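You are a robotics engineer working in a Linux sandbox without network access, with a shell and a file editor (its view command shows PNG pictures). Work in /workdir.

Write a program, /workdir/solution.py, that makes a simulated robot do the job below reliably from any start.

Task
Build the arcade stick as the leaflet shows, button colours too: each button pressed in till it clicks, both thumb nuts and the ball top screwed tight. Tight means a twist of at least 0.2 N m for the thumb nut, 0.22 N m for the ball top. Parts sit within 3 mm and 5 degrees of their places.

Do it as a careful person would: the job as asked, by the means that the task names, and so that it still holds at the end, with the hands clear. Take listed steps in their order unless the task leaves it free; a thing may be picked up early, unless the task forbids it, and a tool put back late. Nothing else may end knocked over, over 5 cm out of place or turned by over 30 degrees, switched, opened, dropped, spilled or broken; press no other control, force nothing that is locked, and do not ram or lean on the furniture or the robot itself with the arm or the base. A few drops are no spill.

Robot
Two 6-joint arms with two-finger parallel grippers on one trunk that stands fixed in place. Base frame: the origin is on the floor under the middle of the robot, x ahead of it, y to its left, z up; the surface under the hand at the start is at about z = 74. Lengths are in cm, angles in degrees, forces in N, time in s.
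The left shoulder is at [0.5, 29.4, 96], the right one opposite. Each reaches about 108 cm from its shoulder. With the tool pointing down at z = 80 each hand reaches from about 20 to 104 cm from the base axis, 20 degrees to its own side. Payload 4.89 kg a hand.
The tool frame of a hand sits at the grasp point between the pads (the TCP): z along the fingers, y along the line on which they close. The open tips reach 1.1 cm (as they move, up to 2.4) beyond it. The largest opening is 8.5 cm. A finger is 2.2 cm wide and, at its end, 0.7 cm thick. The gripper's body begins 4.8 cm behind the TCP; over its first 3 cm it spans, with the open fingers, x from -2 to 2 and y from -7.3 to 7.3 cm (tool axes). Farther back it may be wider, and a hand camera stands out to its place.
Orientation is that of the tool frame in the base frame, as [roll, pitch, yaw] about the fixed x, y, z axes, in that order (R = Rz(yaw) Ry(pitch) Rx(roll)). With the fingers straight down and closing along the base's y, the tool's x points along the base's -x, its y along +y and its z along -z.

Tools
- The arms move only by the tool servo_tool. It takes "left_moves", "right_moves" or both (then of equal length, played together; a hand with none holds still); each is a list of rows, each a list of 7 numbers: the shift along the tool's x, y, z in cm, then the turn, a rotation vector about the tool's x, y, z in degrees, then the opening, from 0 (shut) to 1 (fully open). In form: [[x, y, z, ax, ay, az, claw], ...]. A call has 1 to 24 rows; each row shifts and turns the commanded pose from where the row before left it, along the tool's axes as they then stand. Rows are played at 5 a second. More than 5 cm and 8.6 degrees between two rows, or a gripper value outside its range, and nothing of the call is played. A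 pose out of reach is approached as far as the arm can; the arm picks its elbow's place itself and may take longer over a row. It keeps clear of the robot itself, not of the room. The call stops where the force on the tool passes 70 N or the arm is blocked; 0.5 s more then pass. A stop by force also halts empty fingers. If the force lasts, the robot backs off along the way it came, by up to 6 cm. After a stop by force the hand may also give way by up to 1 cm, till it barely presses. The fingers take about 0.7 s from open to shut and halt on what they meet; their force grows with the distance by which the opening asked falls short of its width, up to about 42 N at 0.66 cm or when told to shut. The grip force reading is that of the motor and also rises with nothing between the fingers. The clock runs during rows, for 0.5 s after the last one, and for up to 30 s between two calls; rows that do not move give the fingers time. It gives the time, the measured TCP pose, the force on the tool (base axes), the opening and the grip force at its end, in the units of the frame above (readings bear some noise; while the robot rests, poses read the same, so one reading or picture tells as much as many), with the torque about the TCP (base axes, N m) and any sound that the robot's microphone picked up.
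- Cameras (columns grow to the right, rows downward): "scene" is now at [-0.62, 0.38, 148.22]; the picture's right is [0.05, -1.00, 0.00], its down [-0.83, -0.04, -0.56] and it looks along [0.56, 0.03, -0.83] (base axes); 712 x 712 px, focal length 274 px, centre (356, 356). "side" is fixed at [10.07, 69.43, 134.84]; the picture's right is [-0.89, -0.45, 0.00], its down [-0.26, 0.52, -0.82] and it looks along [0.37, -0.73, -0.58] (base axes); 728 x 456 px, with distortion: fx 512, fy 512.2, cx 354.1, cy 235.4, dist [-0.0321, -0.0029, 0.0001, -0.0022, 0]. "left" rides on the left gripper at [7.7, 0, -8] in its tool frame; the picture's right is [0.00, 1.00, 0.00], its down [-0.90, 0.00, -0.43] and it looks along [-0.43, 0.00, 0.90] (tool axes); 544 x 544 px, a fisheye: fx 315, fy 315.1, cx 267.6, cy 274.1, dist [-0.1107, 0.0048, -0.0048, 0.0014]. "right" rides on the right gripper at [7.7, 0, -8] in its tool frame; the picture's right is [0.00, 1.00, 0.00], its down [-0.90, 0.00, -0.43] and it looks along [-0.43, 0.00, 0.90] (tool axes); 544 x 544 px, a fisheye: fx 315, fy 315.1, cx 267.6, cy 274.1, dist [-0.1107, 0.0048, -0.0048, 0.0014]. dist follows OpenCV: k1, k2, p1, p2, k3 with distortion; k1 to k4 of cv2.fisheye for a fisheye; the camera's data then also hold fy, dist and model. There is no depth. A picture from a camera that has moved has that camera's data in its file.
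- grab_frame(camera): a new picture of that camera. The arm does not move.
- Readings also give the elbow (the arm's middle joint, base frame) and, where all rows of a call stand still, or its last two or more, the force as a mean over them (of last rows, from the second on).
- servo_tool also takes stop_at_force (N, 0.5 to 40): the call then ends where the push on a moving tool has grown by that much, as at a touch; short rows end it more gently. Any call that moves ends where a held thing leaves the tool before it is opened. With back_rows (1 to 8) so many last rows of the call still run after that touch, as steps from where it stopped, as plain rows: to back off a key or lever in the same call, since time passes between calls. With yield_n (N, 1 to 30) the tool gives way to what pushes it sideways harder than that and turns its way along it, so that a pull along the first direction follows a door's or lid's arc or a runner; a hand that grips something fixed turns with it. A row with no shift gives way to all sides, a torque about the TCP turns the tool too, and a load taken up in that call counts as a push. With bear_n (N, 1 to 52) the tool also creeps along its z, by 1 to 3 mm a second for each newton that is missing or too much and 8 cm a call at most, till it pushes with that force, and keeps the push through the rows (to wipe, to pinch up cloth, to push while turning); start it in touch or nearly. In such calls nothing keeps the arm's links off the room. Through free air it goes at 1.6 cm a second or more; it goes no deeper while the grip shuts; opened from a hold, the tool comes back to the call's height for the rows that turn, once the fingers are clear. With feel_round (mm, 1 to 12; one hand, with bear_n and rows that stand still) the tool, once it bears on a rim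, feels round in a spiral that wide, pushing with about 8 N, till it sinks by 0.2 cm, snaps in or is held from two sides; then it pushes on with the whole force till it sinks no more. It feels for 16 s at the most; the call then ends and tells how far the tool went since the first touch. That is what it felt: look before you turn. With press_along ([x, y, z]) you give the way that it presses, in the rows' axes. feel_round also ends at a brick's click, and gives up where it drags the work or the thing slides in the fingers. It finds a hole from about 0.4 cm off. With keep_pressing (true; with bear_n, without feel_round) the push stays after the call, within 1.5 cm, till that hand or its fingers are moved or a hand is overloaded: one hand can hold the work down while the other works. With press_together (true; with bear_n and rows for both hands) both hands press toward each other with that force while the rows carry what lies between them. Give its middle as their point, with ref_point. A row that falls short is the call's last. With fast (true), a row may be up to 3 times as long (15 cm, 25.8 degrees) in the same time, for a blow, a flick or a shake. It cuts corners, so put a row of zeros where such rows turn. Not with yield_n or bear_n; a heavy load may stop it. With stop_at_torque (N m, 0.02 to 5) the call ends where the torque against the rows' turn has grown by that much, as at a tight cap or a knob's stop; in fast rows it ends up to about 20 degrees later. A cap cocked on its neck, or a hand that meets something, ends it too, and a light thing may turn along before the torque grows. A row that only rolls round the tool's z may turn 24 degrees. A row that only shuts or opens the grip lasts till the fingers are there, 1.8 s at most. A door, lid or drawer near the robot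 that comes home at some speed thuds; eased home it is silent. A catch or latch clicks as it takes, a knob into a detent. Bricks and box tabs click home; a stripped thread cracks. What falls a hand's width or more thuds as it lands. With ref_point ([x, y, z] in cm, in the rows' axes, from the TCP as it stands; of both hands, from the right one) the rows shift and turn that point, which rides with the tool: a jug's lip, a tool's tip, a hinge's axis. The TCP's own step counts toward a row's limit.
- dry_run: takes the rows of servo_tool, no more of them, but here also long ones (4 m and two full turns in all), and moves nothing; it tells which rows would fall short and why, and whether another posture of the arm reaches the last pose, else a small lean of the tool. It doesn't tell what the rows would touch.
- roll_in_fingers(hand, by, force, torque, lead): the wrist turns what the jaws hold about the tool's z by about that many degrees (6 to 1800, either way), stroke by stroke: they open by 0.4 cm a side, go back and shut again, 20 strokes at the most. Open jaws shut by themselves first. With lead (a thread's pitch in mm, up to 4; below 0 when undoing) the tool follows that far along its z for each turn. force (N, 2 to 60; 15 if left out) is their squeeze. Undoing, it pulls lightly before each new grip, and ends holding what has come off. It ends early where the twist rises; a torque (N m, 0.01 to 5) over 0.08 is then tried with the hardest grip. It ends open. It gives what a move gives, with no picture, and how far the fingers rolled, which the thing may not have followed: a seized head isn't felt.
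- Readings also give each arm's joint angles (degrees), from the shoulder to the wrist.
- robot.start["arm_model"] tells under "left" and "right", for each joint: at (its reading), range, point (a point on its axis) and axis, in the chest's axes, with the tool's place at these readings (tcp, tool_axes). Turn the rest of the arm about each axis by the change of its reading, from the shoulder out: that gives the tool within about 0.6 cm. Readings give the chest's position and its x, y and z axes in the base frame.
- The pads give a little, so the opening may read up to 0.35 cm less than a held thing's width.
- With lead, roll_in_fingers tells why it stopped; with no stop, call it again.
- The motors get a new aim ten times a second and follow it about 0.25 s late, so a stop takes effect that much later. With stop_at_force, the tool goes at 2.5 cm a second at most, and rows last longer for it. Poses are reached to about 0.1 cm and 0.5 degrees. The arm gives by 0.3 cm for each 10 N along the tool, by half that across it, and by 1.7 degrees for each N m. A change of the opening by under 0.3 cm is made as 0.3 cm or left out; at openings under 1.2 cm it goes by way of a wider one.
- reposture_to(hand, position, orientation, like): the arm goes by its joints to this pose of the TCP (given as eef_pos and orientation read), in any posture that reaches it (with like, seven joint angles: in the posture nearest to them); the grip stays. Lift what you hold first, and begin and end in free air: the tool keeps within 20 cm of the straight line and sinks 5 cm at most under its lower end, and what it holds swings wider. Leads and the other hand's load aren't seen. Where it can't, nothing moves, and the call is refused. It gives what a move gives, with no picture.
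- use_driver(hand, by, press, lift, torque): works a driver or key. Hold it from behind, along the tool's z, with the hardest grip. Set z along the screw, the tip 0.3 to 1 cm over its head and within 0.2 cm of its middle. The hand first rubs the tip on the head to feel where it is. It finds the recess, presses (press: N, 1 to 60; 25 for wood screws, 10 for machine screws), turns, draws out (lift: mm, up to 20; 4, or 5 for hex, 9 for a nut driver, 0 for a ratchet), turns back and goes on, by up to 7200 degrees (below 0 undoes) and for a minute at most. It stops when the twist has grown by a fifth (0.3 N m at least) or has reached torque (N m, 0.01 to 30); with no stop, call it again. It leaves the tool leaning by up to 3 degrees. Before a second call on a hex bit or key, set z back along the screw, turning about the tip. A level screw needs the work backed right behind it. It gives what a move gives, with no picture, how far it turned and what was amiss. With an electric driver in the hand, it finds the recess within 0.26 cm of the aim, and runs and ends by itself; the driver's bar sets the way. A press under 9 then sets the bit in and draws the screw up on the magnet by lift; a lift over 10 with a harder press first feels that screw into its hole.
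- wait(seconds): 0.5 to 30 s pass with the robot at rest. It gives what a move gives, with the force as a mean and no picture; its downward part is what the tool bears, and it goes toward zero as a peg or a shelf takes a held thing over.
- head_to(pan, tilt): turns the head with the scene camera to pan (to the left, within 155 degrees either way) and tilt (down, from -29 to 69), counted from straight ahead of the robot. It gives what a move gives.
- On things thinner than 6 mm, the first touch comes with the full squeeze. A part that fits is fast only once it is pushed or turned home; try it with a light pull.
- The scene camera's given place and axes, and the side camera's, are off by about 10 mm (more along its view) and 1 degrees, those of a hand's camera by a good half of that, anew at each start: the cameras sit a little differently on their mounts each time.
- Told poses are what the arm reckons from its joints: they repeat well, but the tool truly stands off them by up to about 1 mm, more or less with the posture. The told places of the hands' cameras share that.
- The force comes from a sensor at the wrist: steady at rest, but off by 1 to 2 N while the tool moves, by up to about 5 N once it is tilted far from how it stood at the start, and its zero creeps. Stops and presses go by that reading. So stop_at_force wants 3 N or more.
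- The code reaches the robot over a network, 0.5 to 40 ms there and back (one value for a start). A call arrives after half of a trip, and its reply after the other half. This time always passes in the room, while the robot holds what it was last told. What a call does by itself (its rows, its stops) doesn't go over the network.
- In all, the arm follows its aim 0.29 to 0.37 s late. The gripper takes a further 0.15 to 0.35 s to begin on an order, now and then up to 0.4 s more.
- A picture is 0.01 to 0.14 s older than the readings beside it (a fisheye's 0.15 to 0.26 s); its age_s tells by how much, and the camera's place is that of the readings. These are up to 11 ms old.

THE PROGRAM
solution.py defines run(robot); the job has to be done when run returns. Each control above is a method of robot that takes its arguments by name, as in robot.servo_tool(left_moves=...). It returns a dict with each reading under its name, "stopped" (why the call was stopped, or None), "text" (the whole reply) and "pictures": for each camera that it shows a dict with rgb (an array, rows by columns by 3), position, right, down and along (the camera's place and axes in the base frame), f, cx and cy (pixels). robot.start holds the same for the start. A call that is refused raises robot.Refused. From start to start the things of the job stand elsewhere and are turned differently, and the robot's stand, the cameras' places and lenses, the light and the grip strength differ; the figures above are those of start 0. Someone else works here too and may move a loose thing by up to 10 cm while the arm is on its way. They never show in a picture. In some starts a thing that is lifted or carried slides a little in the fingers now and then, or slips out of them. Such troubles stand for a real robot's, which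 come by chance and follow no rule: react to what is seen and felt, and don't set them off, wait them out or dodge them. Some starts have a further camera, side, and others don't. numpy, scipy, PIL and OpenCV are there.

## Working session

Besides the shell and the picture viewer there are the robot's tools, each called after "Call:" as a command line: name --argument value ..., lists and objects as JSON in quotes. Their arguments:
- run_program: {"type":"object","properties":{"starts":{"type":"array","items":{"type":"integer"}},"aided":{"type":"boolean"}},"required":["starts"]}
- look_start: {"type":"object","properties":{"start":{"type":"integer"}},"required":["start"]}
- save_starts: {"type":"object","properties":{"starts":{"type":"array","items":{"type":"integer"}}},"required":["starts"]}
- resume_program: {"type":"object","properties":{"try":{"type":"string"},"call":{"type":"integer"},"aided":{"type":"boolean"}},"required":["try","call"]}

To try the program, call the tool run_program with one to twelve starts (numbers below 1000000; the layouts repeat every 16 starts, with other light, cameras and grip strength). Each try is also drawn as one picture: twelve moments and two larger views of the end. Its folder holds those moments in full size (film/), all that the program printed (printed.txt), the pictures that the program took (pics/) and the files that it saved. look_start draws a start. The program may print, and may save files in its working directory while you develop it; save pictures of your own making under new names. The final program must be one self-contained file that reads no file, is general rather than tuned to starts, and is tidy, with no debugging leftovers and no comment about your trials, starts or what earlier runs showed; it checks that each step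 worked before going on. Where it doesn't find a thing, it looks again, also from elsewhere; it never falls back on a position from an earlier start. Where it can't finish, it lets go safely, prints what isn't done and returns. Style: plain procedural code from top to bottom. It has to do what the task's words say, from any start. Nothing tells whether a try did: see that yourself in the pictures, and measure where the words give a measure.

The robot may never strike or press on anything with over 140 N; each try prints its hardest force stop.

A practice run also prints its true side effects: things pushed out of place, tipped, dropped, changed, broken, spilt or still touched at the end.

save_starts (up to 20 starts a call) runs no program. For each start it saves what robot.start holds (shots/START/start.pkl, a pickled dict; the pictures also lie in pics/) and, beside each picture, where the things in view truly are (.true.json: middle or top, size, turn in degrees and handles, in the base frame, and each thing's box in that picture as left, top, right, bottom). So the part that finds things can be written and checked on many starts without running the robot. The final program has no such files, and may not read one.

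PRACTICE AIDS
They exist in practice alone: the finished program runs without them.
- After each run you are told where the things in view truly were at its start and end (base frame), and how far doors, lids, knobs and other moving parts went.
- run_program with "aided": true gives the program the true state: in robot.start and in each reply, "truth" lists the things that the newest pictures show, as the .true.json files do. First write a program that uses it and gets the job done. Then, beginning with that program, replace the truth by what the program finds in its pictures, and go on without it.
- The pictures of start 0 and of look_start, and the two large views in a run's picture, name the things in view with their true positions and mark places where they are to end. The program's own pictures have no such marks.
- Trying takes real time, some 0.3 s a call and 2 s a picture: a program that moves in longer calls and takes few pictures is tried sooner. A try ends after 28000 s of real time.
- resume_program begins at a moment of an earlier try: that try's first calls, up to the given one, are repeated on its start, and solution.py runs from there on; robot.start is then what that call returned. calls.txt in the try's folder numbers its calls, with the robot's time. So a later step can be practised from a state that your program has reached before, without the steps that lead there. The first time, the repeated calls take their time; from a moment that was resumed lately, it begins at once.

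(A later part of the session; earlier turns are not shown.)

```bash
cd /workdir; cat src/10_base.py src/20_motion.py src/30_camera.py
```

```text
"""Builds the arcade stick of the leaflet. Lengths are in cm, angles in degrees, forces in N."""
from itertools import product
from types import SimpleNamespace

import cv2
import numpy as np
from scipy.optimize import least_squares
from scipy.spatial.transform import Rotation

# ---------------------------------------------------------------- the robot

UP = np.array([0.0, 0.0, 1.0])
DOWN = np.diag([-1.0, 1.0, -1.0])             # tool frame with the fingers straight down
CAMERA_PLACE = np.array([7.7, 0.0, -8.0])     # hand camera, in the tool frame
CAMERA_LOOK = np.array([-0.432, 0.0, 0.902])
FULL_GAP = 8.5
GIVE = 0.04                                   # how far a pressing hand stays short of its aim, per N
TABLE_HEIGHT = 74.0
HIGH = 30.0                                   # a TCP this far over the tray clears the leaflet too
CRUISE = 12.0                                 # one this far over it clears the kit

# ---------------------------------------------------------------- the kit
# Panel and case share one frame: x to the right, y to the back, z = 0 on the upper face or rim.

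TRAY_THICKNESS = 0.6
TRAY_HANDLES = [(x, y) for x in (-38.8, 38.8) for y in np.arange(-10.4, -1.7, 0.7)]
PANEL_THICKNESS = 0.4
PANEL_ON_RAILS = 2.2                          # its upper face over the tray, as delivered
CASE_HEIGHT = 4.7
CASE_HALF = (12.5, 8.0)
LEVER_PLACE = (-7.5, -0.5)
BOARD_PLACE = (4.0, 0.0)
STUDS = [(-10.8, -6.3), (10.8, 6.3)]
PANEL_WEB = (0.1, -1.25)                      # solid panel near its middle
BUTTONS = [("white", (-3.0, 5.7)), ("black", (0.5, 5.7)), ("white", (4.0, 5.7)),
           ("blue", (-1.8, 0.0)), ("red", (2.0, 1.4)), ("yellow", (5.8, 1.4)), ("green", (9.6, 0.6)),
           ("blue", (-1.8, -3.9)), ("red", (2.0, -2.5)), ("yellow", (5.8, -2.5)), ("green", (9.6, -3.3))]
BUTTON_TOP = 0.79
HOLE_RADIUS = {"white": 1.2, "black": 1.2, "blue": 1.5, "red": 1.5, "yellow": 1.5, "green": 1.5}


# ---------------------------------------------------------------- geometry

def rotation(vector):
    return Rotation.from_rotvec(vector, degrees=True).as_matrix()


def rotation_vector(matrix):
    return Rotation.from_matrix(matrix).as_rotvec(degrees=True)


def spin(yaw):
    return rotation([0, 0, yaw])


def unit(v):
    return v / (np.linalg.norm(v, axis=-1, keepdims=True) + 1e-12)


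def wrap(angle, period=360):
    return (angle + period / 2) % period - period / 2


def heading(v):
    return np.degrees(np.arctan2(v[1], v[0]))


def angle_between(a, b):
    return np.degrees(np.arccos(np.clip(unit(a) @ unit(b), -1, 1)))


def swing(a, b):
    """The shortest rotation that takes direction a to direction b, as a rotation vector."""
    axis = np.cross(a, b)
    if np.linalg.norm(axis) < 1e-9:
        axis = np.cross(a, [0.6, 0.8, 0.0])
    return unit(axis) * angle_between(a, b)


def pose(pos, rot):
    return SimpleNamespace(pos=np.array(pos, float), rot=np.array(rot, float))


def point_of(frame, x, y, z=0.0):
    return frame.pos + frame.rot @ [x, y, z]


def seen_from(frame, points):
    return (points - frame.pos) @ frame.rot


def level_distance(a, b):
    return np.linalg.norm(np.asarray(a)[..., :2] - np.asarray(b)[..., :2], axis=-1)


def tilt_of(frame):
    return angle_between(frame.rot[:, 2], UP)


def level_pose(frame, z):
    return pose([frame.pos[0], frame.pos[1], z], spin(heading(frame.rot[:, 0])))


def compose(a, b):
    return pose(a.pos + a.rot @ b.pos, a.rot @ b.rot)


def inverse(a):
    return pose(-a.rot.T @ a.pos, a.rot.T)


def tool_rotation(yaw, pitch=0.0):
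    """Fingers down at this yaw; a positive pitch swings the hand's camera side upward."""
    return spin(yaw) @ rotation([0, pitch, 0]) @ DOWN


def tip_reach(gap):
    """How far the finger tips stand beyond the TCP."""
    return float(np.interp(gap, [1.7, 3.45, 5.13, 6.84, 8.5], [2.42, 2.33, 2.08, 1.7, 1.1]))


# ---------------------------------------------------------------- moving an arm

def require(condition, trouble):
    """Ends the present try at a step if something is amiss."""
    if not condition:
        raise RuntimeError(trouble)


def new_arm(robot, side):
    joint = robot.start["arm_model"][side]["point"][0]
    arm = SimpleNamespace(robot=robot, side=side, base=np.array(joint[:2]), reply=robot.start,
                          claw=1.0, held=None, popped=False, mount=np.zeros(6), tray=TABLE_HEIGHT + TRAY_THICKNESS)
    arm.aim = tool_pose(arm)
    return arm


def reading(arm, name):
    return arm.reply[f"{arm.side}_{name}"]


def tool_pose(arm):
    rot = Rotation.from_euler("xyz", reading(arm, "orientation"), degrees=True).as_matrix()
    return pose(reading(arm, "eef_pos"), rot)


def natural_yaw(arm, pos):
    """The yaw at which the last joint is in the middle of its range."""
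    away = pos[:2] - arm.base
    offset = np.degrees(np.arcsin(min(1.0, 13.3 / np.linalg.norm(away))))
    return heading(away) + (offset if arm.side == "left" else -offset)


def yaw_and_lean(arm, tool):
    lean = swing(-UP, tool.rot[:, 2])
    yaw = heading(-(rotation(-lean) @ tool.rot)[:, 0])
    middle = natural_yaw(arm, tool.pos)
    return middle + wrap(yaw - middle), lean


def path(arm, start, end, step=4.8, turn_step=8.4):
    """Poses along a straight way, a row apart; the wrist turns the way that keeps it in range."""
    (yaw0, lean0), (yaw1, lean1) = yaw_and_lean(arm, start), yaw_and_lean(arm, end)
    turn = abs(yaw1 - yaw0) + np.linalg.norm(lean1 - lean0)
    count = max(1, int(np.ceil(max(np.linalg.norm(end.pos - start.pos) / step, turn / turn_step))))
    return [pose(start.pos + s * (end.pos - start.pos),
                 rotation(lean0 + s * (lean1 - lean0)) @ tool_rotation(yaw0 + s * (yaw1 - yaw0)))
            for s in np.arange(1, count + 1) / count]


def rows_for(start, poses, claw):
    rows = []
    for target in poses:
        step = compose(inverse(start), target)
        rows.append([*step.pos.tolist(), *rotation_vector(step.rot).tolist(), float(claw)])
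        start = target
    return rows


def reaches(arm, *corners):
    """Whether the arm can go through these poses, one after the other."""
    poses = [arm.aim]
    for corner in corners:
        poses += path(arm, poses[-1], corner, 30, 60)
    rows = rows_for(arm.aim, poses[1:], arm.claw)
    return "every row is in reach" in arm.robot.dry_run(**{f"{arm.side}_moves": rows})["text"]


def play(arm, poses, **options):
    """Leads the tool through the poses. Returns False if it was stopped on the way."""
    for first in range(0, len(poses), 24):
        part = poses[first:first + 24]
        rows = rows_for(arm.aim, part, arm.claw)
        arm.reply = arm.robot.servo_tool(**{f"{arm.side}_moves": rows}, **options)
        arm.popped |= "pop" in arm.reply["text"].partition("heard")[2].split("\n")[0]
        if arm.reply["stopped"]:
            now = tool_pose(arm)
            nearest = min([arm.aim] + part, key=lambda p: np.linalg.norm(rotation_vector(p.rot.T @ now.rot)))
            arm.aim = pose(now.pos, nearest.rot)
            return False
        arm.aim = part[-1]
    return True


def move(arm, *targets, gap=None, step=4.8):
    """Moves through free air and comes to rest; the last bit is slow, which makes it exact."""
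    if gap is not None:
        arm.claw = gap / FULL_GAP
    for corners in (targets, targets[-1:]):
        poses, start = [], arm.aim
        for corner in corners:
            *way, end = path(arm, start, corner, step)
            back = (way[-1] if way else start).pos - end.pos
            if np.linalg.norm(back) > 0.6:
                way.append(pose(end.pos + 0.3 * unit(back), end.rot))
            poses += way + [end]
            start = end
        arrived = play(arm, poses + [end])
        now = tool_pose(arm)
        drift = rotation_vector(now.rot @ arm.aim.rot.T)
        arm.aim = pose(now.pos, rotation(drift * (0.4 if np.linalg.norm(drift) < 1 else 1)) @ arm.aim.rot)
        check_grip(arm)
        require(arrived, "the hand was stopped on its way")
        if np.linalg.norm(now.pos - end.pos) < 0.3 and np.linalg.norm(drift) < 1:
            return
    require(np.linalg.norm(now.pos - end.pos) < 0.6 and np.linalg.norm(drift) < 2, "the hand did not get to its place")


def check_grip(arm):
    held = arm.held
    if held and reading(arm, "finger_gap") < held.width - 0.5:
        arm.held = None
        require(False, f"the {held.shape.name} slipped out of the fingers")


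def at_height(tool, z):
    return pose([tool.pos[0], tool.pos[1], z], tool.rot)


def travel(arm, target, height, **options):
    """Goes up to this height at least, across, and down to the target."""
    height = max(height, target.pos[2])
    corners = [at_height(arm.aim, height)] if arm.aim.pos[2] < height - 0.3 else []
    corners += [at_height(target, height)] if target.pos[2] < height - 0.3 else []
    move(arm, *corners, target, **options)


def feel_down(arm, z, force=4, step=0.25):
    """Goes slowly down to z or to a touch, and returns the height of the TCP."""
    play(arm, path(arm, arm.aim, at_height(arm.aim, z), step), stop_at_force=force)
    check_grip(arm)
    return tool_pose(arm).pos[2]


def press(arm, force, rows=3, **options):
    """Pushes down with this force and returns the height of the TCP."""
    play(arm, [arm.aim] * rows, bear_n=force, press_along=(-UP @ arm.aim.rot).tolist(), **options)
    now = tool_pose(arm)
    arm.aim = pose(now.pos - GIVE * abs(reading(arm, "contact_force")[2]) * UP, arm.aim.rot)
    check_grip(arm)
    return now.pos[2]


def set_gap(arm, gap):
    arm.claw = gap / FULL_GAP
    play(arm, [arm.aim])
    return reading(arm, "finger_gap")


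def touch_height(arm, spot, margin):
    """Feels with the shut finger tips how high the surface near this spot is."""
    tool = pose(spot + tip_reach(0) * UP, arm.aim.rot)
    move(arm, at_height(tool, max(arm.aim.pos[2], tool.pos[2] + margin)), gap=0)
    set_gap(arm, 0)
    move(arm, at_height(tool, tool.pos[2] + margin))
    return feel_down(arm, tool.pos[2] - min(margin, 1.2), 3, 0.2) - tip_reach(0)


# ---------------------------------------------------------------- pictures

def mounted(view, mount):
    """The view with the camera's told place corrected for how it sits on its mount."""
    corrected = SimpleNamespace(**vars(view))
    corrected.pos = view.told.pos + view.told.rot @ mount[:3]
    corrected.rot = view.told.rot @ rotation(mount[3:])
    return corrected


def look(arm):
    picture = arm.robot.grab_frame(camera=arm.side)["pictures"][arm.side]
    told = pose(picture["position"], np.transpose([picture["right"], picture["down"], picture["along"]]))
    view = SimpleNamespace(rgb=np.asarray(picture["rgb"], np.uint8), told=told, dist=picture["dist"],
                           focal=np.array([picture["f"], picture["fy"]]),
                           centre=np.array([picture["cx"], picture["cy"]]),
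                           tool=tool_pose(arm), gap=reading(arm, "finger_gap"))
    return mounted(view, arm.mount)


def viewpoint(target, distance, yaw, pitch=0.0):
    """The tool pose that puts the target in the middle of the hand's picture."""
    rot = tool_rotation(yaw, pitch)
    return pose(target - rot @ (CAMERA_LOOK * distance + CAMERA_PLACE), rot)


def lens(view, theta):
    k, t = view.dist, theta * theta
    return 1 + t * (k[0] + t * (k[1] + t * (k[2] + t * k[3])))


def project(view, points):
    q = (points - view.pos) @ view.rot
    radius = np.hypot(q[..., 0], q[..., 1]) + 1e-9
    theta = np.minimum(np.arctan2(radius, q[..., 2]), 1.3)
    return view.centre + view.focal * q[..., :2] * (theta * lens(view, theta) / radius)[..., None]


def rays(view, pixels):
    q = (np.asarray(pixels, float) - view.centre) / view.focal
    theta = bent = np.linalg.norm(q, axis=-1)
    for _ in range(10):
        theta = bent / lens(view, theta)
    return np.concatenate([unit(q) * np.sin(theta)[..., None], np.cos(theta)[..., None]], -1) @ view.rot.T


def on_level(view, pixels, z):
    direction = rays(view, pixels)
    return view.pos + direction * ((z - view.pos[2]) / np.minimum(direction[..., 2], -0.05))[..., None]


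def in_picture(view, pixels):
    size = np.array(view.rgb.shape[1::-1])
    inside = np.all((pixels > 4) & (pixels < size - 5), axis=-1)
    return inside & (np.linalg.norm((pixels - view.centre) / view.focal, axis=-1) < 0.87)


def sample(image, pixels):
    pixels = pixels.astype(np.float32)
    return cv2.remap(image, pixels[..., 0], pixels[..., 1], cv2.INTER_LINEAR)


def level_grid(centre, half, cell):
    """Points on a level square; rows run along y, columns along x."""
    steps = np.arange(-int(half / cell), int(half / cell) + 1) * cell
    return np.stack(np.meshgrid(steps, steps, [0.0]), -1)[:, :, 0] + centre


# ---------------------------------------------------------------- finding things by their edges
# An outline is a list of edge points; each row holds the point, the direction in which one
# leaves the face there, the edge's tangent, and whether the face is brighter (1) or darker (-1)
# than what lies beyond, or either (0).

def outline_rows(points, outward, polarity):
    return np.column_stack([points, outward, np.cross(UP, outward), np.full(len(points), polarity)])


def circle(x, y, z, radius, polarity, hole=False):
    a = np.linspace(0, 2 * np.pi, int(14 + 18 * radius), endpoint=False)
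    radial = np.column_stack([np.cos(a), np.sin(a), 0 * a])
    return outline_rows([x, y, z] + radius * radial, -radial if hole else radial, polarity)


def rectangle(x, y, z, half_x, half_y, polarity, spacing=0.3):
    sides = []
    for outward, distance, length in [((1, 0), half_x, half_y), ((-1, 0), half_x, half_y),
                                      ((0, 1), half_y, half_x), ((0, -1), half_y, half_x)]:
        outward = np.array([*outward, 0.0])
        along = np.linspace(0.15 - length, length - 0.15, int(2 * length / spacing) + 1)[:, None]
        points = [x, y, z] + distance * outward + along * np.cross(UP, outward)
        sides.append(outline_rows(points, np.tile(outward, (len(points), 1)), polarity))
    return np.vstack(sides)


def projected_edges(view, edges, frame):
    """The edge points in the picture, their outward normals there, and which of them are in sight."""
    points = edges[:, :3] @ frame.rot.T + frame.pos
    pixels = project(view, points)
    normals = unit(project(view, points + 0.01 * edges[:, 6:9] @ frame.rot.T) - pixels)[:, ::-1] * [1, -1]
    outward = project(view, points + 0.01 * edges[:, 3:6] @ frame.rot.T) - pixels
    normals *= np.where((outward * normals).sum(1) < 0, -1, 1)[:, None]
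    return pixels, normals, in_picture(view, pixels) & ~behind_hand(view, points)


def edge_field(image):
    """Edge direction at each pixel as a complex number of twice its angle; weak edges count less."""
    image = cv2.GaussianBlur(image.astype(np.float32), (0, 0), 0.8)
    gx, gy = (cv2.Sobel(image, cv2.CV_32F, *order, scale=1 / 8) for order in ((1, 0), (0, 1)))
    weight = 1 / ((gx ** 2 + gy ** 2).sum(2) + 40)
    real, imaginary = (cv2.GaussianBlur(f.sum(2) * weight, (0, 0), 0.8) for f in (gx ** 2 - gy ** 2, 2 * gx * gy))
    return real + 1j * imaginary


def edge_offsets(view, pixels, normals, polarity, reach):
    """For each pixel, how far along its normal the best step in colour lies, and how high it is."""
    steps = np.arange(-reach - 1.5, reach + 1.6, 0.5)
    line, image = pixels[:, None] + steps[:, None] * normals[:, None], view.rgb.astype(np.float32)
    profile = np.mean([sample(image, line + normals[:, None, ::-1] * [aside, -aside]) for aside in (-1, 0, 1)], 0)

    def rise(values):
        change = values[:, :-4] - values[:, 4:]
        return np.where(polarity[:, None] == 0, np.sqrt((change ** 2).mean(2)), polarity[:, None] * change.mean(2))

    height = rise(profile)
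    score = height if reach > 2 else rise((profile / 255) ** 2.2)     # blur is even only in linear light
    best = score[:, 1:-1].argmax(1) + 1
    rows = np.arange(len(best))
    before, peak, after = score[rows, best - 1], score[rows, best], score[rows, best + 1]
    fine = np.clip(0.5 * (before - after) / np.minimum(before - 2 * peak + after, -1e-9), -1, 1)
    return steps[best + 2] + 0.5 * fine, np.where(peak >= np.maximum(before, after), height[rows, best], 0)


def nudged(frame, change):
    return pose(frame.pos + change[:3], rotation(change[3:]) @ frame.rot)


def fit_edges(views, edges_of, start, spread, reaches, contrast=8):
    """Refines a pose till its edges lie on those of the pictures. spread tells how far each of
    x, y, z and the three turns may be off. The result's support is the share of edges found."""
    change, stiffness = np.zeros(6), 1 / np.maximum(np.array(spread, float), 1e-3) ** 2
    for reach in reaches:
        frame, matches = nudged(start, change), []
        for view in views:
            edges = edges_of(view, frame)
            pixels, normals, seen = projected_edges(view, edges, frame)
            if seen.any():
                offset, height = edge_offsets(view, pixels[seen], normals[seen], edges[seen, 9], reach)
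                goal = (pixels[seen] * normals[seen]).sum(1) + offset
                matches.append((view, edges[seen, :3], normals[seen], goal, height > contrast))
        if not matches:
            return SimpleNamespace(pos=start.pos, rot=start.rot, support=0.0, count=0)

        def misses(trial):
            f = nudged(start, trial)
            return np.concatenate([(project(v, p @ f.rot.T + f.pos) * n).sum(1) - g for v, p, n, g, _ in matches])

        found = np.concatenate([m[4] for m in matches])
        miss = misses(change)
        slopes = np.column_stack([(misses(change + 0.01 * e) - miss) / 0.01 for e in np.eye(6)])
        step, scale = np.zeros(6), max(0.4, reach / 4)
        for _ in range(6):
            weighted = slopes.T * (found / (1 + ((miss + slopes @ step) / scale) ** 2) / (3 * scale) ** 2)
            step = -np.linalg.solve(weighted @ slopes + np.diag(stiffness), weighted @ miss + stiffness * change)
        change = change + step
    frame = nudged(start, change)
    good = found & (np.abs(misses(change)) < 1.0)
    return SimpleNamespace(pos=frame.pos, rot=frame.rot, support=good.mean(), count=int(good.sum()))


def match_outline(view, outline, plane, reach, turns, cell, barred=None):
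    """Searches the plane of a pose for a flat outline, but not at the places for which barred holds.
    Returns the best poses, the best first."""
    margin = int(np.linalg.norm(outline[:, :2], axis=1).max() / cell) + 1
    grid = level_grid(np.zeros(3), reach + margin * cell, cell) @ plane.rot.T + plane.pos
    pixels = project(view, grid)
    field = edge_field(sample(view.rgb, pixels)) * in_picture(view, pixels)
    if barred:
        field[barred(grid)] = 0
    found = []
    for turn in turns:
        points, normals = outline[:, :3] @ spin(turn).T, outline[:, 3:6] @ spin(turn).T
        cells = tuple((np.round(points[:, 1::-1] / cell).astype(int) + margin).T)
        kernel = np.zeros((2 * margin + 1, 2 * margin + 1), complex)
        np.add.at(kernel, cells, (normals[:, :2] @ [1, 1j]) ** 2)
        score = sum(cv2.matchTemplate(np.float32(part(field)), np.float32(part(kernel)), cv2.TM_CCORR)
                    for part in (np.real, np.imag))
        _, best, _, (column, row) = cv2.minMaxLoc(score)
        found.append((best, pose(grid[row + margin, column + margin], plane.rot @ spin(turn))))
    poses = []
    for _, new in sorted(found, key=lambda f: -f[0]):
        if all(np.linalg.norm(new.pos - p.pos) > 1.5 or angle_between(new.rot[:, 0], p.rot[:, 0]) > 20 for p in poses):
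            poses.append(new)
    return poses[:5]


def hand_boxes(gap):
    """The hand as boxes in the tool frame, each given by two opposite corners."""
    tip, half = tip_reach(gap), gap / 2
    boxes = []
    for s in (1, -1):
        boxes += [((-1.12, s * half, tip - 2.0), (1.12, s * (half + 0.75), tip)),
                  ((-1.12, s * half, tip - 3.8), (1.12, s * (half + 1.4), tip - 2.0)),
                  ((-1.9, s * max(half - 0.1, 0), tip - 5.6), (1.9, s * (half + 3.2), tip - 3.8)),
                  ((-2.0, s * min(half, 1.0 + half / 2), -6.0), (2.0, s * 7.3, tip - 5.6))]
    return np.array(boxes + [((-2.0, -7.3, -7.8), (2.0, 7.3, -4.8))])


def behind_hand(view, points):
    """Which of the points the hand hides from its own camera."""
    eye = (view.pos - view.tool.pos) @ view.tool.rot
    sight = (points - view.pos) @ view.tool.rot
    ends = (hand_boxes(view.gap)[:, :, None] - eye) / np.where(np.abs(sight) < 1e-6, 1e-6, sight)
    enter, leave = ends.min(1).max(2), ends.max(1).min(2)
    return ((enter < leave + 0.012) & (enter > 0) & (enter < 1)).any(0)
```

```bash
cd /workdir; cat src/35_flat.py src/40_blobs.py src/45_round.py
```

```text
# ---------------------------------------------------------------- flat parts
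# A flat part is searched for by the edges at one level of its outline. Its frame lies on its
# upper face, height over what it rests on. Where a wall faces the camera, the edge shows as a
# double line and is left out, unless wall tells how far down that wall the clear edge lies.
# A fit needs a support of least.

def flat_part(name, outlines, height, least, level=0.0, wall=None):
    outline = np.vstack(outlines)
    return SimpleNamespace(name=name, outline=outline, height=height, least=least, level=level, wall=wall,
                           size=np.abs(outline[:, :2]).max(0))


PANEL = flat_part("top panel", [rectangle(0, 0, 0, *CASE_HALF, 1, 0.5), circle(*LEVER_PLACE, 0, 1.2, 1, True)]
                  + [circle(*stud, 0, 0.35, 1, True) for stud in STUDS]
                  + [circle(*place, 0, HOLE_RADIUS[colour], 1, True) for colour, place in BUTTONS], PANEL_ON_RAILS, 0.7)
CASE = flat_part("case", [rectangle(0, 0, 0, 12.48, 7.99, -1, 0.5), rectangle(*LEVER_PLACE, -3.05, 2.8, 2.8, 1)]
                 + [circle(*stud, 0, 0.69, 1) for stud in STUDS]
                 + [circle(BOARD_PLACE[0] + x, 0, -3.4, 0.48, 1) for x in (-3.4, 3.4)], CASE_HEIGHT, 0.6)
LEVER = flat_part("lever unit", [rectangle(0, 0, 0, 2.625, 2.625, 0, 0.2)], 3.1, 0.8, wall=0.2)
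BOARD = flat_part("encoder board", [np.array([row for row in rectangle(0, 0, 0, 4.0, 1.8, 0, 0.2) if abs(row[0]) > 2.9]),
                                    circle(-3.4, 0, 0, 0.28, 0, True), circle(3.4, 0, 0, 0.28, 0, True),
                                    rectangle(-0.7, 0, 0.1, 0.5, 0.5, 0, 0.1), rectangle(1.85, 1.11, 1.0, 0.65, 0.69, 0, 0.15),
                                    rectangle(0, -1.44, 0.8, 2.73, 0.36, 1, 0.2), rectangle(-1.15, 1.44, 0.8, 1.57, 0.36, 1, 0.2)],
                  0.16, 0.77, level=0.8)


def flat_edges(shape, covered=()):
    """A function that gives the part's visible edges for a view and a pose. covered lists the
    (place, radius) of what stands on it."""
    outline = shape.outline
    for place, radius in covered:
        outline = outline[level_distance(outline[:, :2], place) > radius]

    def edges_of(view, frame):
        walled = (unit(seen_from(frame, view.pos) - outline[:, :3]) * outline[:, 3:6]).sum(1) > 0.05
        if shape.wall is None:
            return outline[~walled]
        return outline - np.outer(walled, shape.wall * np.eye(10)[2])

    return edges_of


def fit_flat(views, shape, start, spread, reaches=(6, 4, 3, 2, 2), covered=()):
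    return fit_edges(views, flat_edges(shape, covered), start, spread, reaches)


def find_flat(views, shape, near, reach, turns=range(0, 360, 4), covered=(), barred=None):
    """The pose of the part in about the plane of the pose near and within reach of it, or None."""
    edges, lift = shape.outline[np.abs(shape.outline[:, 2] - shape.level) < 0.25], pose(shape.level * UP, np.eye(3))
    guesses = match_outline(views[0], edges, compose(near, lift), reach, turns, 0.12 + shape.size[0] / 100, barred)
    spread = [0.6, 0.6, 0.03, 0.1, 0.1, 3] if shape is CASE else [0.6, 0.6, 0.6, 2, 2, 3]
    fits = [fit_flat(views, shape, compose(guess, inverse(lift)), spread, (8, 6, 4, 3, 2, 2), covered) for guess in guesses]
    return max((fit for fit in fits if fit.support > shape.least and fit.count > 70),
               key=lambda fit: fit.support, default=None)


def calibrate(arm, panel):
    """Learns how the camera sits on the hand, from views of the panel and a touch on it.
    Returns the panel's pose."""
    yaw = natural_yaw(arm, panel.pos) / 2
    stations = [pose(panel.pos + 9.5 * UP, tool_rotation(yaw + turn)) for turn in (-70, 0, 70)]
    slanting = [viewpoint(panel.pos, 20, yaw + turn, 27) for turn in (50, 80, 110, 140)]
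    stations += [station for station in slanting if reaches(arm, station)][:1] + [viewpoint(panel.pos, 21, yaw, -15)]
    points, sights = PANEL.outline[::4, :3], []
    for station in stations:
        move(arm, station, gap=FULL_GAP)
        view = look(arm)
        fit = find_flat([view], PANEL, level_pose(panel, panel.pos[2]), 2.5, range(-6, 7, 2))
        if fit:
            sights.append((view, project(view, points @ fit.rot.T + fit.pos)))
    require(len(sights) >= 4, "the top panel is not where it was seen")

    def misses(x, touched):
        placed = nudged(panel, x[6:])
        return np.concatenate([(project(mounted(view, x[:6]), points @ placed.rot.T + placed.pos) - pixels)
                               [in_picture(view, pixels)].ravel() for view, pixels in sights]
                              + [x[:6], np.full(50, 0 if touched is None else 20 * (placed.pos[2] - touched))])

    result = least_squares(misses, np.r_[arm.mount, np.zeros(6)], loss="soft_l1", args=(None,))
    spot = point_of(nudged(panel, result.x[6:]), *PANEL_WEB)
    move(arm, pose(spot + 8 * UP, tool_rotation(yaw)), gap=0)
    touched = touch_height(arm, spot, 1.8)
    move(arm, at_height(arm.aim, spot[2] + 9.5))
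    result = least_squares(misses, result.x, loss="soft_l1", args=(touched,))
    require(abs(touched - spot[2]) < 1.1 and np.median(np.abs(result.fun)) < 1, "the views of the panel disagree")
    arm.mount = result.x[:6]
    return nudged(panel, result.x[6:])


# ---------------------------------------------------------------- patches of colour

def tints(rgb):
    """For each colour, how strongly each pixel shows it, and from what strength on that counts."""
    r, g, b = np.moveaxis(np.log(rgb.astype(np.float32) + 8), -1, 0)
    return {"red": (np.maximum(r - np.maximum(g, b), 0.1), 0.35),
            "yellow": (np.maximum(np.minimum(r, g) - b, 0.1), 0.2),
            "green": (np.maximum(g - np.maximum(r, b), 0.0), 0.12),
            "blue": (np.maximum(b - g, 0.0), 0.15),
            "white": (np.minimum(np.minimum(r, g), b), 0.14),
            "grey": (np.minimum(r - b, -0.1), 0.3),
            "black": (-np.maximum(np.maximum(r, g), b), 0.55)}


def standing_out(strength, length):
    """What is left of the strength when all that runs on for this many cells is taken off."""
    ground = []
    for angle in range(0, 180, 15):
        line = np.zeros((2 * (length // 2) + 1,) * 2, np.uint8)
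        end = np.round(spin(angle)[:2, 0] * (length // 2)).astype(int)
        cv2.line(line, tuple((length // 2 - end).tolist()), tuple((length // 2 + end).tolist()), 1)
        ground.append(cv2.morphologyEx(strength, cv2.MORPH_OPEN, line))
    return strength - np.max(ground, 0)


def find_blobs(view, centre, half, cell=0.15):
    grid = level_grid(centre, half, cell)
    pixels = project(view, grid)
    image = cv2.GaussianBlur(sample(view.rgb, pixels), (0, 0), 0.9)
    coarse = grid[::4, ::4]
    hidden = behind_hand(view, coarse.reshape(-1, 3)).reshape(coarse.shape[:2])
    hidden = cv2.dilate(cv2.resize(hidden.astype(np.uint8), grid.shape[1::-1]), np.ones((7, 7)))
    seen = in_picture(view, pixels) & (hidden == 0)
    blobs = []
    for colour, (strength, least) in tints(image).items():
        strength = standing_out(strength, int(8 / cell))
        mask = cv2.morphologyEx(((strength > least) & seen).astype(np.uint8), cv2.MORPH_CLOSE, np.ones((3, 3)))
        cv2.drawContours(mask, cv2.findContours(mask, cv2.RETR_EXTERNAL, cv2.CHAIN_APPROX_SIMPLE)[0], -1, 1, -1)
        depth = cv2.distanceTransform(np.pad(mask, 1), cv2.DIST_L2, 5)[1:-1, 1:-1] * cell
        depth = cv2.GaussianBlur(depth, (0, 0), 0.7) + 0.06
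        while depth.max() > (0.45 if colour == "black" else 0.8):
            _, radius, _, (column, row) = cv2.minMaxLoc(depth)
            cv2.circle(depth, (column, row), int((radius + 1.0) / cell), 0, -1)
            blobs.append(SimpleNamespace(colour=colour, pos=grid[row, column], radius=radius))
    return blobs


# ---------------------------------------------------------------- round parts
# A round part's frame lies in its middle, with z along its axis. Its profile lists (z, radius)
# from the bottom up; its rings are circles that show on it within its silhouette.
# A fit needs a support of least. depth is how far below its middle the finger tips go, stand the
# height of the stand that it comes on, and tilts are the poses that it is searched in.

def round_part(name, profile, rings, least, depth=0.0, stand=0.0, tilts=(0, 20, 40, 62, 83, 140, 180)):
    profile = np.array([(profile[0][0], 0), *profile, (profile[-1][0], 0)])
    radius = profile[:, 1].max()
    return SimpleNamespace(name=name, profile=profile, rings=rings, least=least, depth=depth, stand=stand, tilts=tilts,
                           radius=radius, half=-profile[0, 0], waist=profile[profile[:, 1] > radius - 0.03, 0].mean())


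BIG_BUTTON = round_part("button", [(-1.4, 1.33), (-1.18, 1.46), (0.68, 1.46), (0.68, 1.7), (0.78, 1.68), (0.95, 1.4),
                                   (0.95, 1.25), (1.27, 1.24), (1.42, 0.8)], [(1.27, 1.24)], 0.42, -0.1)
SMALL_BUTTON = round_part("small button", [(-1.3, 0.97), (-1.08, 1.15), (0.5, 1.15), (0.5, 1.38), (0.7, 1.36),
                                           (0.7, 0.96), (1.1, 0.94), (1.28, 0.68)], [(1.1, 0.94)], 0.3, -0.05)
NUT = round_part("thumb nut", [(-0.7, 0.6), (-0.4, 0.6), (-0.4, 1.28), (0.48, 1.28), (0.66, 1.19)],
                 [(0.66, 1.19), (0.66, 0.33), (-0.7, 0.33)], 0.58, 0.25)
SLEEVE = round_part("sleeve", [(-1.6, 0.65), (1.6, 0.65)], [(1.6, 0.5), (-1.6, 0.5)], 0.56, -0.3, tilts=(0, 75, 90))
WASHER = round_part("washer", [(-0.1, 1.9), (0.1, 1.9)], [(0.1, 0.71)], 0.6, 0.45, stand=1.0, tilts=(0, 20))
BALL = round_part("ball top", [(1.75 * np.sin(a), 1.75 * np.cos(a)) for a in np.linspace(-1.3, 1.5, 15)], [], 0.85, 0.8,
                  stand=0.3, tilts=(0,))
SHAFT = round_part("shaft", [(-1.85, 0.45), (0.8, 0.45), (0.8, 0.3), (1.85, 0.3)], [], 0.3)
SHAPES_IN = {"red": [BIG_BUTTON, BALL], "yellow": [BIG_BUTTON, NUT], "green": [BIG_BUTTON], "blue": [BIG_BUTTON],
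             "white": [SMALL_BUTTON, NUT], "black": [SMALL_BUTTON, SLEEVE, WASHER]}


def round_edges(shape, floor=0.0):
    """A function that gives the part's visible edges above the floor for a view and a pose."""
    heights, radii = shape.profile.T
    corners = [circle(0, 0, z, r, 0) for z, r in shape.profile[1:-1]]
    rings = [circle(0, 0, z, r, 0) for z, r in shape.rings]
    slopes = np.diff(shape.profile, axis=0)

    def edges_of(view, frame):
        eye, rows = (view.pos - frame.pos) @ frame.rot, list(rings)
        for i, edges in enumerate(corners):
            sight = eye - edges[:, :3]
            below, above = (dz * (sight * edges[:, 3:6]).sum(1) > dr * sight[:, 2] for dz, dr in slopes[i:i + 2])
            if tuple(shape.profile[i + 1]) not in shape.rings:
                rows.append(edges[below != above])
        for (z, r), (dz, dr) in zip(shape.profile, slopes):
            if dr == 0 and np.hypot(*eye[:2]) > 2 * r:
                for side in (1, -1):
                    outward = spin(heading(eye) + side * np.degrees(np.arccos(r / np.hypot(*eye[:2]))))[:, 0]
                    count = int(dz * np.hypot(*unit(eye)[:2]) / 0.2)
                    rows += [[*(r * outward + h * UP), *outward, *UP, 0] for h in np.linspace(z, z + dz, count + 2)[1:-1]]
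        rows = np.vstack(rows)
        sight = rows[:, None, :3] + unit(eye - rows[:, None, :3]) * np.geomspace(0.08, 4, 28)[:, None]
        inside = np.interp(sight[..., 2], heights, radii, 0, 0) - np.hypot(sight[..., 0], sight[..., 1])
        return rows[(inside < 0.02).all(1) & (rows[:, :3] @ frame.rot[2] + frame.pos[2] > floor)]

    return edges_of


def resting_height(shape, axis):
    """How high the part's middle is over its lowest point when its axis points this way."""
    return (shape.profile @ [-axis[2], np.hypot(*axis[:2])]).max()


def fit_round(views, shape, near, ground, least_tilt, sunk=0.0):
    """The pose in which this part, resting near that place or sunk this far into a hole there, best
    explains the pictures, or None. It counts as upright unless a tilt over least_tilt is clearly better."""
    edges_of, fields = round_edges(shape, ground if sunk else 0), [edge_field(view.rgb) for view in views]
    lifts = (-0.3, 0.0, 0.3) if sunk else sorted({-TRAY_THICKNESS, -0.3, 0.0, shape.stand})
    shifts = np.vstack([level_grid([0, 0, lift], 1.3, 0.13).reshape(-1, 3) for lift in lifts])
    guesses = []
    for tilt in shape.tilts:
        for azimuth in np.linspace(0, 360, 1 + int(20 * np.sin(np.radians(tilt))), endpoint=False):
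            rot = spin(azimuth) @ rotation([0, tilt, 0])
            frame, score = pose([near[0], near[1], ground - sunk + resting_height(shape, rot[:, 2])], rot), 0
            for view, field in zip(views, fields):
                pixels, normals, seen = projected_edges(view, edges_of(view, frame), frame)
                moved = project(view, frame.pos + shifts) - project(view, frame.pos)
                at = np.clip(np.round(pixels[seen] + moved[:, None]).astype(int), 0, len(field) - 1)
                score = score + (field[at[..., 1], at[..., 0]] @ (normals[seen] @ [1, -1j]) ** 2).real - 0.2 * seen.sum()
            guesses.append((score.max(), pose(frame.pos + shifts[score.argmax()], rot)))
    upright = fit_edges(views, edges_of, guesses[0][1], [0.3, 0.3, 0.3, 0, 0, 0], (5, 4, 3, 3, 2, 2), 6)
    tilted = [fit_edges(views, edges_of, guess, [0.3, 0.3, 0.3, 10, 10, 10], (4, 3, 3, 2, 2), 6)
              for _, guess in sorted(guesses, key=lambda g: -g[0])[:4]]
    fits = [fit for fit in tilted if tilt_of(fit) > least_tilt and fit.support > max(shape.least, 0.55)]
    fits += [upright] if upright.support > shape.least else []
    for fit in fits:
        fit.shape, fit.score = shape, fit.count * (2 - 1 / fit.support)
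    return max(fits, key=lambda fit: fit.score + 45 * (fit is upright), default=None)


def colour_of(views, fit):
    """The colour that most of the part shows."""
    inner, outer = [], []
    for view in views:
        facing = rotation(swing(UP, view.pos - fit.pos))
        radius = 0.4 if fit.shape is SLEEVE else 0.8 * fit.shape.radius
        for found, radii in ((inner, np.linspace(0.5, 1, 4) * radius), (outer, [2.4, 2.8])):
            points = np.vstack([circle(0, 0, 0, r, 0)[:, :3] for r in radii]) @ facing.T + fit.pos
            found.append(sample(view.rgb, project(view, points)[None])[0])
    inner, outer = np.vstack(inner), np.vstack(outer)
    shares = {colour: np.mean(strength > 0.12 + 2 * least) for colour, (strength, least) in tints(inner).items()
              if colour in ("red", "yellow", "green", "blue")}
    if max(shares.values()) > 0.3:
        return max(shares, key=shares.get)
    return "white" if np.median(inner.max(1)) > 0.8 * np.median(outer.max(1)) else "black"


def recognise(views, near, ground, colour, on_panel):
    """Which of the parts that come in this colour rests near that place, and how, or None."""
    fits = [fit_round(views, shape, near, ground, 55 if shape is SMALL_BUTTON and colour == "black" else 9, sunk)
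            for shape in SHAPES_IN[colour] for sunk in ((0, 1.0, 1.8) if on_panel and colour != "black" else (0,))]
    part = max(filter(None, fits), key=lambda fit: fit.score, default=None)
    if part:
        part.colour = colour_of(views, part)
        if part.shape is NUT and part.colour == "white":        # brass that glares
            part.colour = "yellow"
    return part


def hole_in_ball(view, ball):
    """The direction in which the ball's threaded hole faces, if the picture shows it."""
    flat = level_grid([0, 0, 0], 1, 0.04).reshape(-1, 3)
    flat = flat[np.linalg.norm(flat, axis=1) < 0.94]
    flat[:, 2] = np.sqrt(1 - (flat ** 2).sum(1))
    directions = flat @ rotation(swing(UP, view.pos - ball.pos)).T
    red = sample(view.rgb[..., 0], project(view, ball.pos + 1.7 * directions)[None])[0] + 10.0
    apart = np.degrees(np.arccos(np.clip(directions @ directions.T, -1, 1)))
    spot, ring = apart < 8, (apart > 16) & (apart < 26)
    darkness = (ring @ red / ring.sum(1)) / (spot @ red / spot.sum(1))
    return directions[darkness.argmax()] if darkness.max() > 1.9 else None
```

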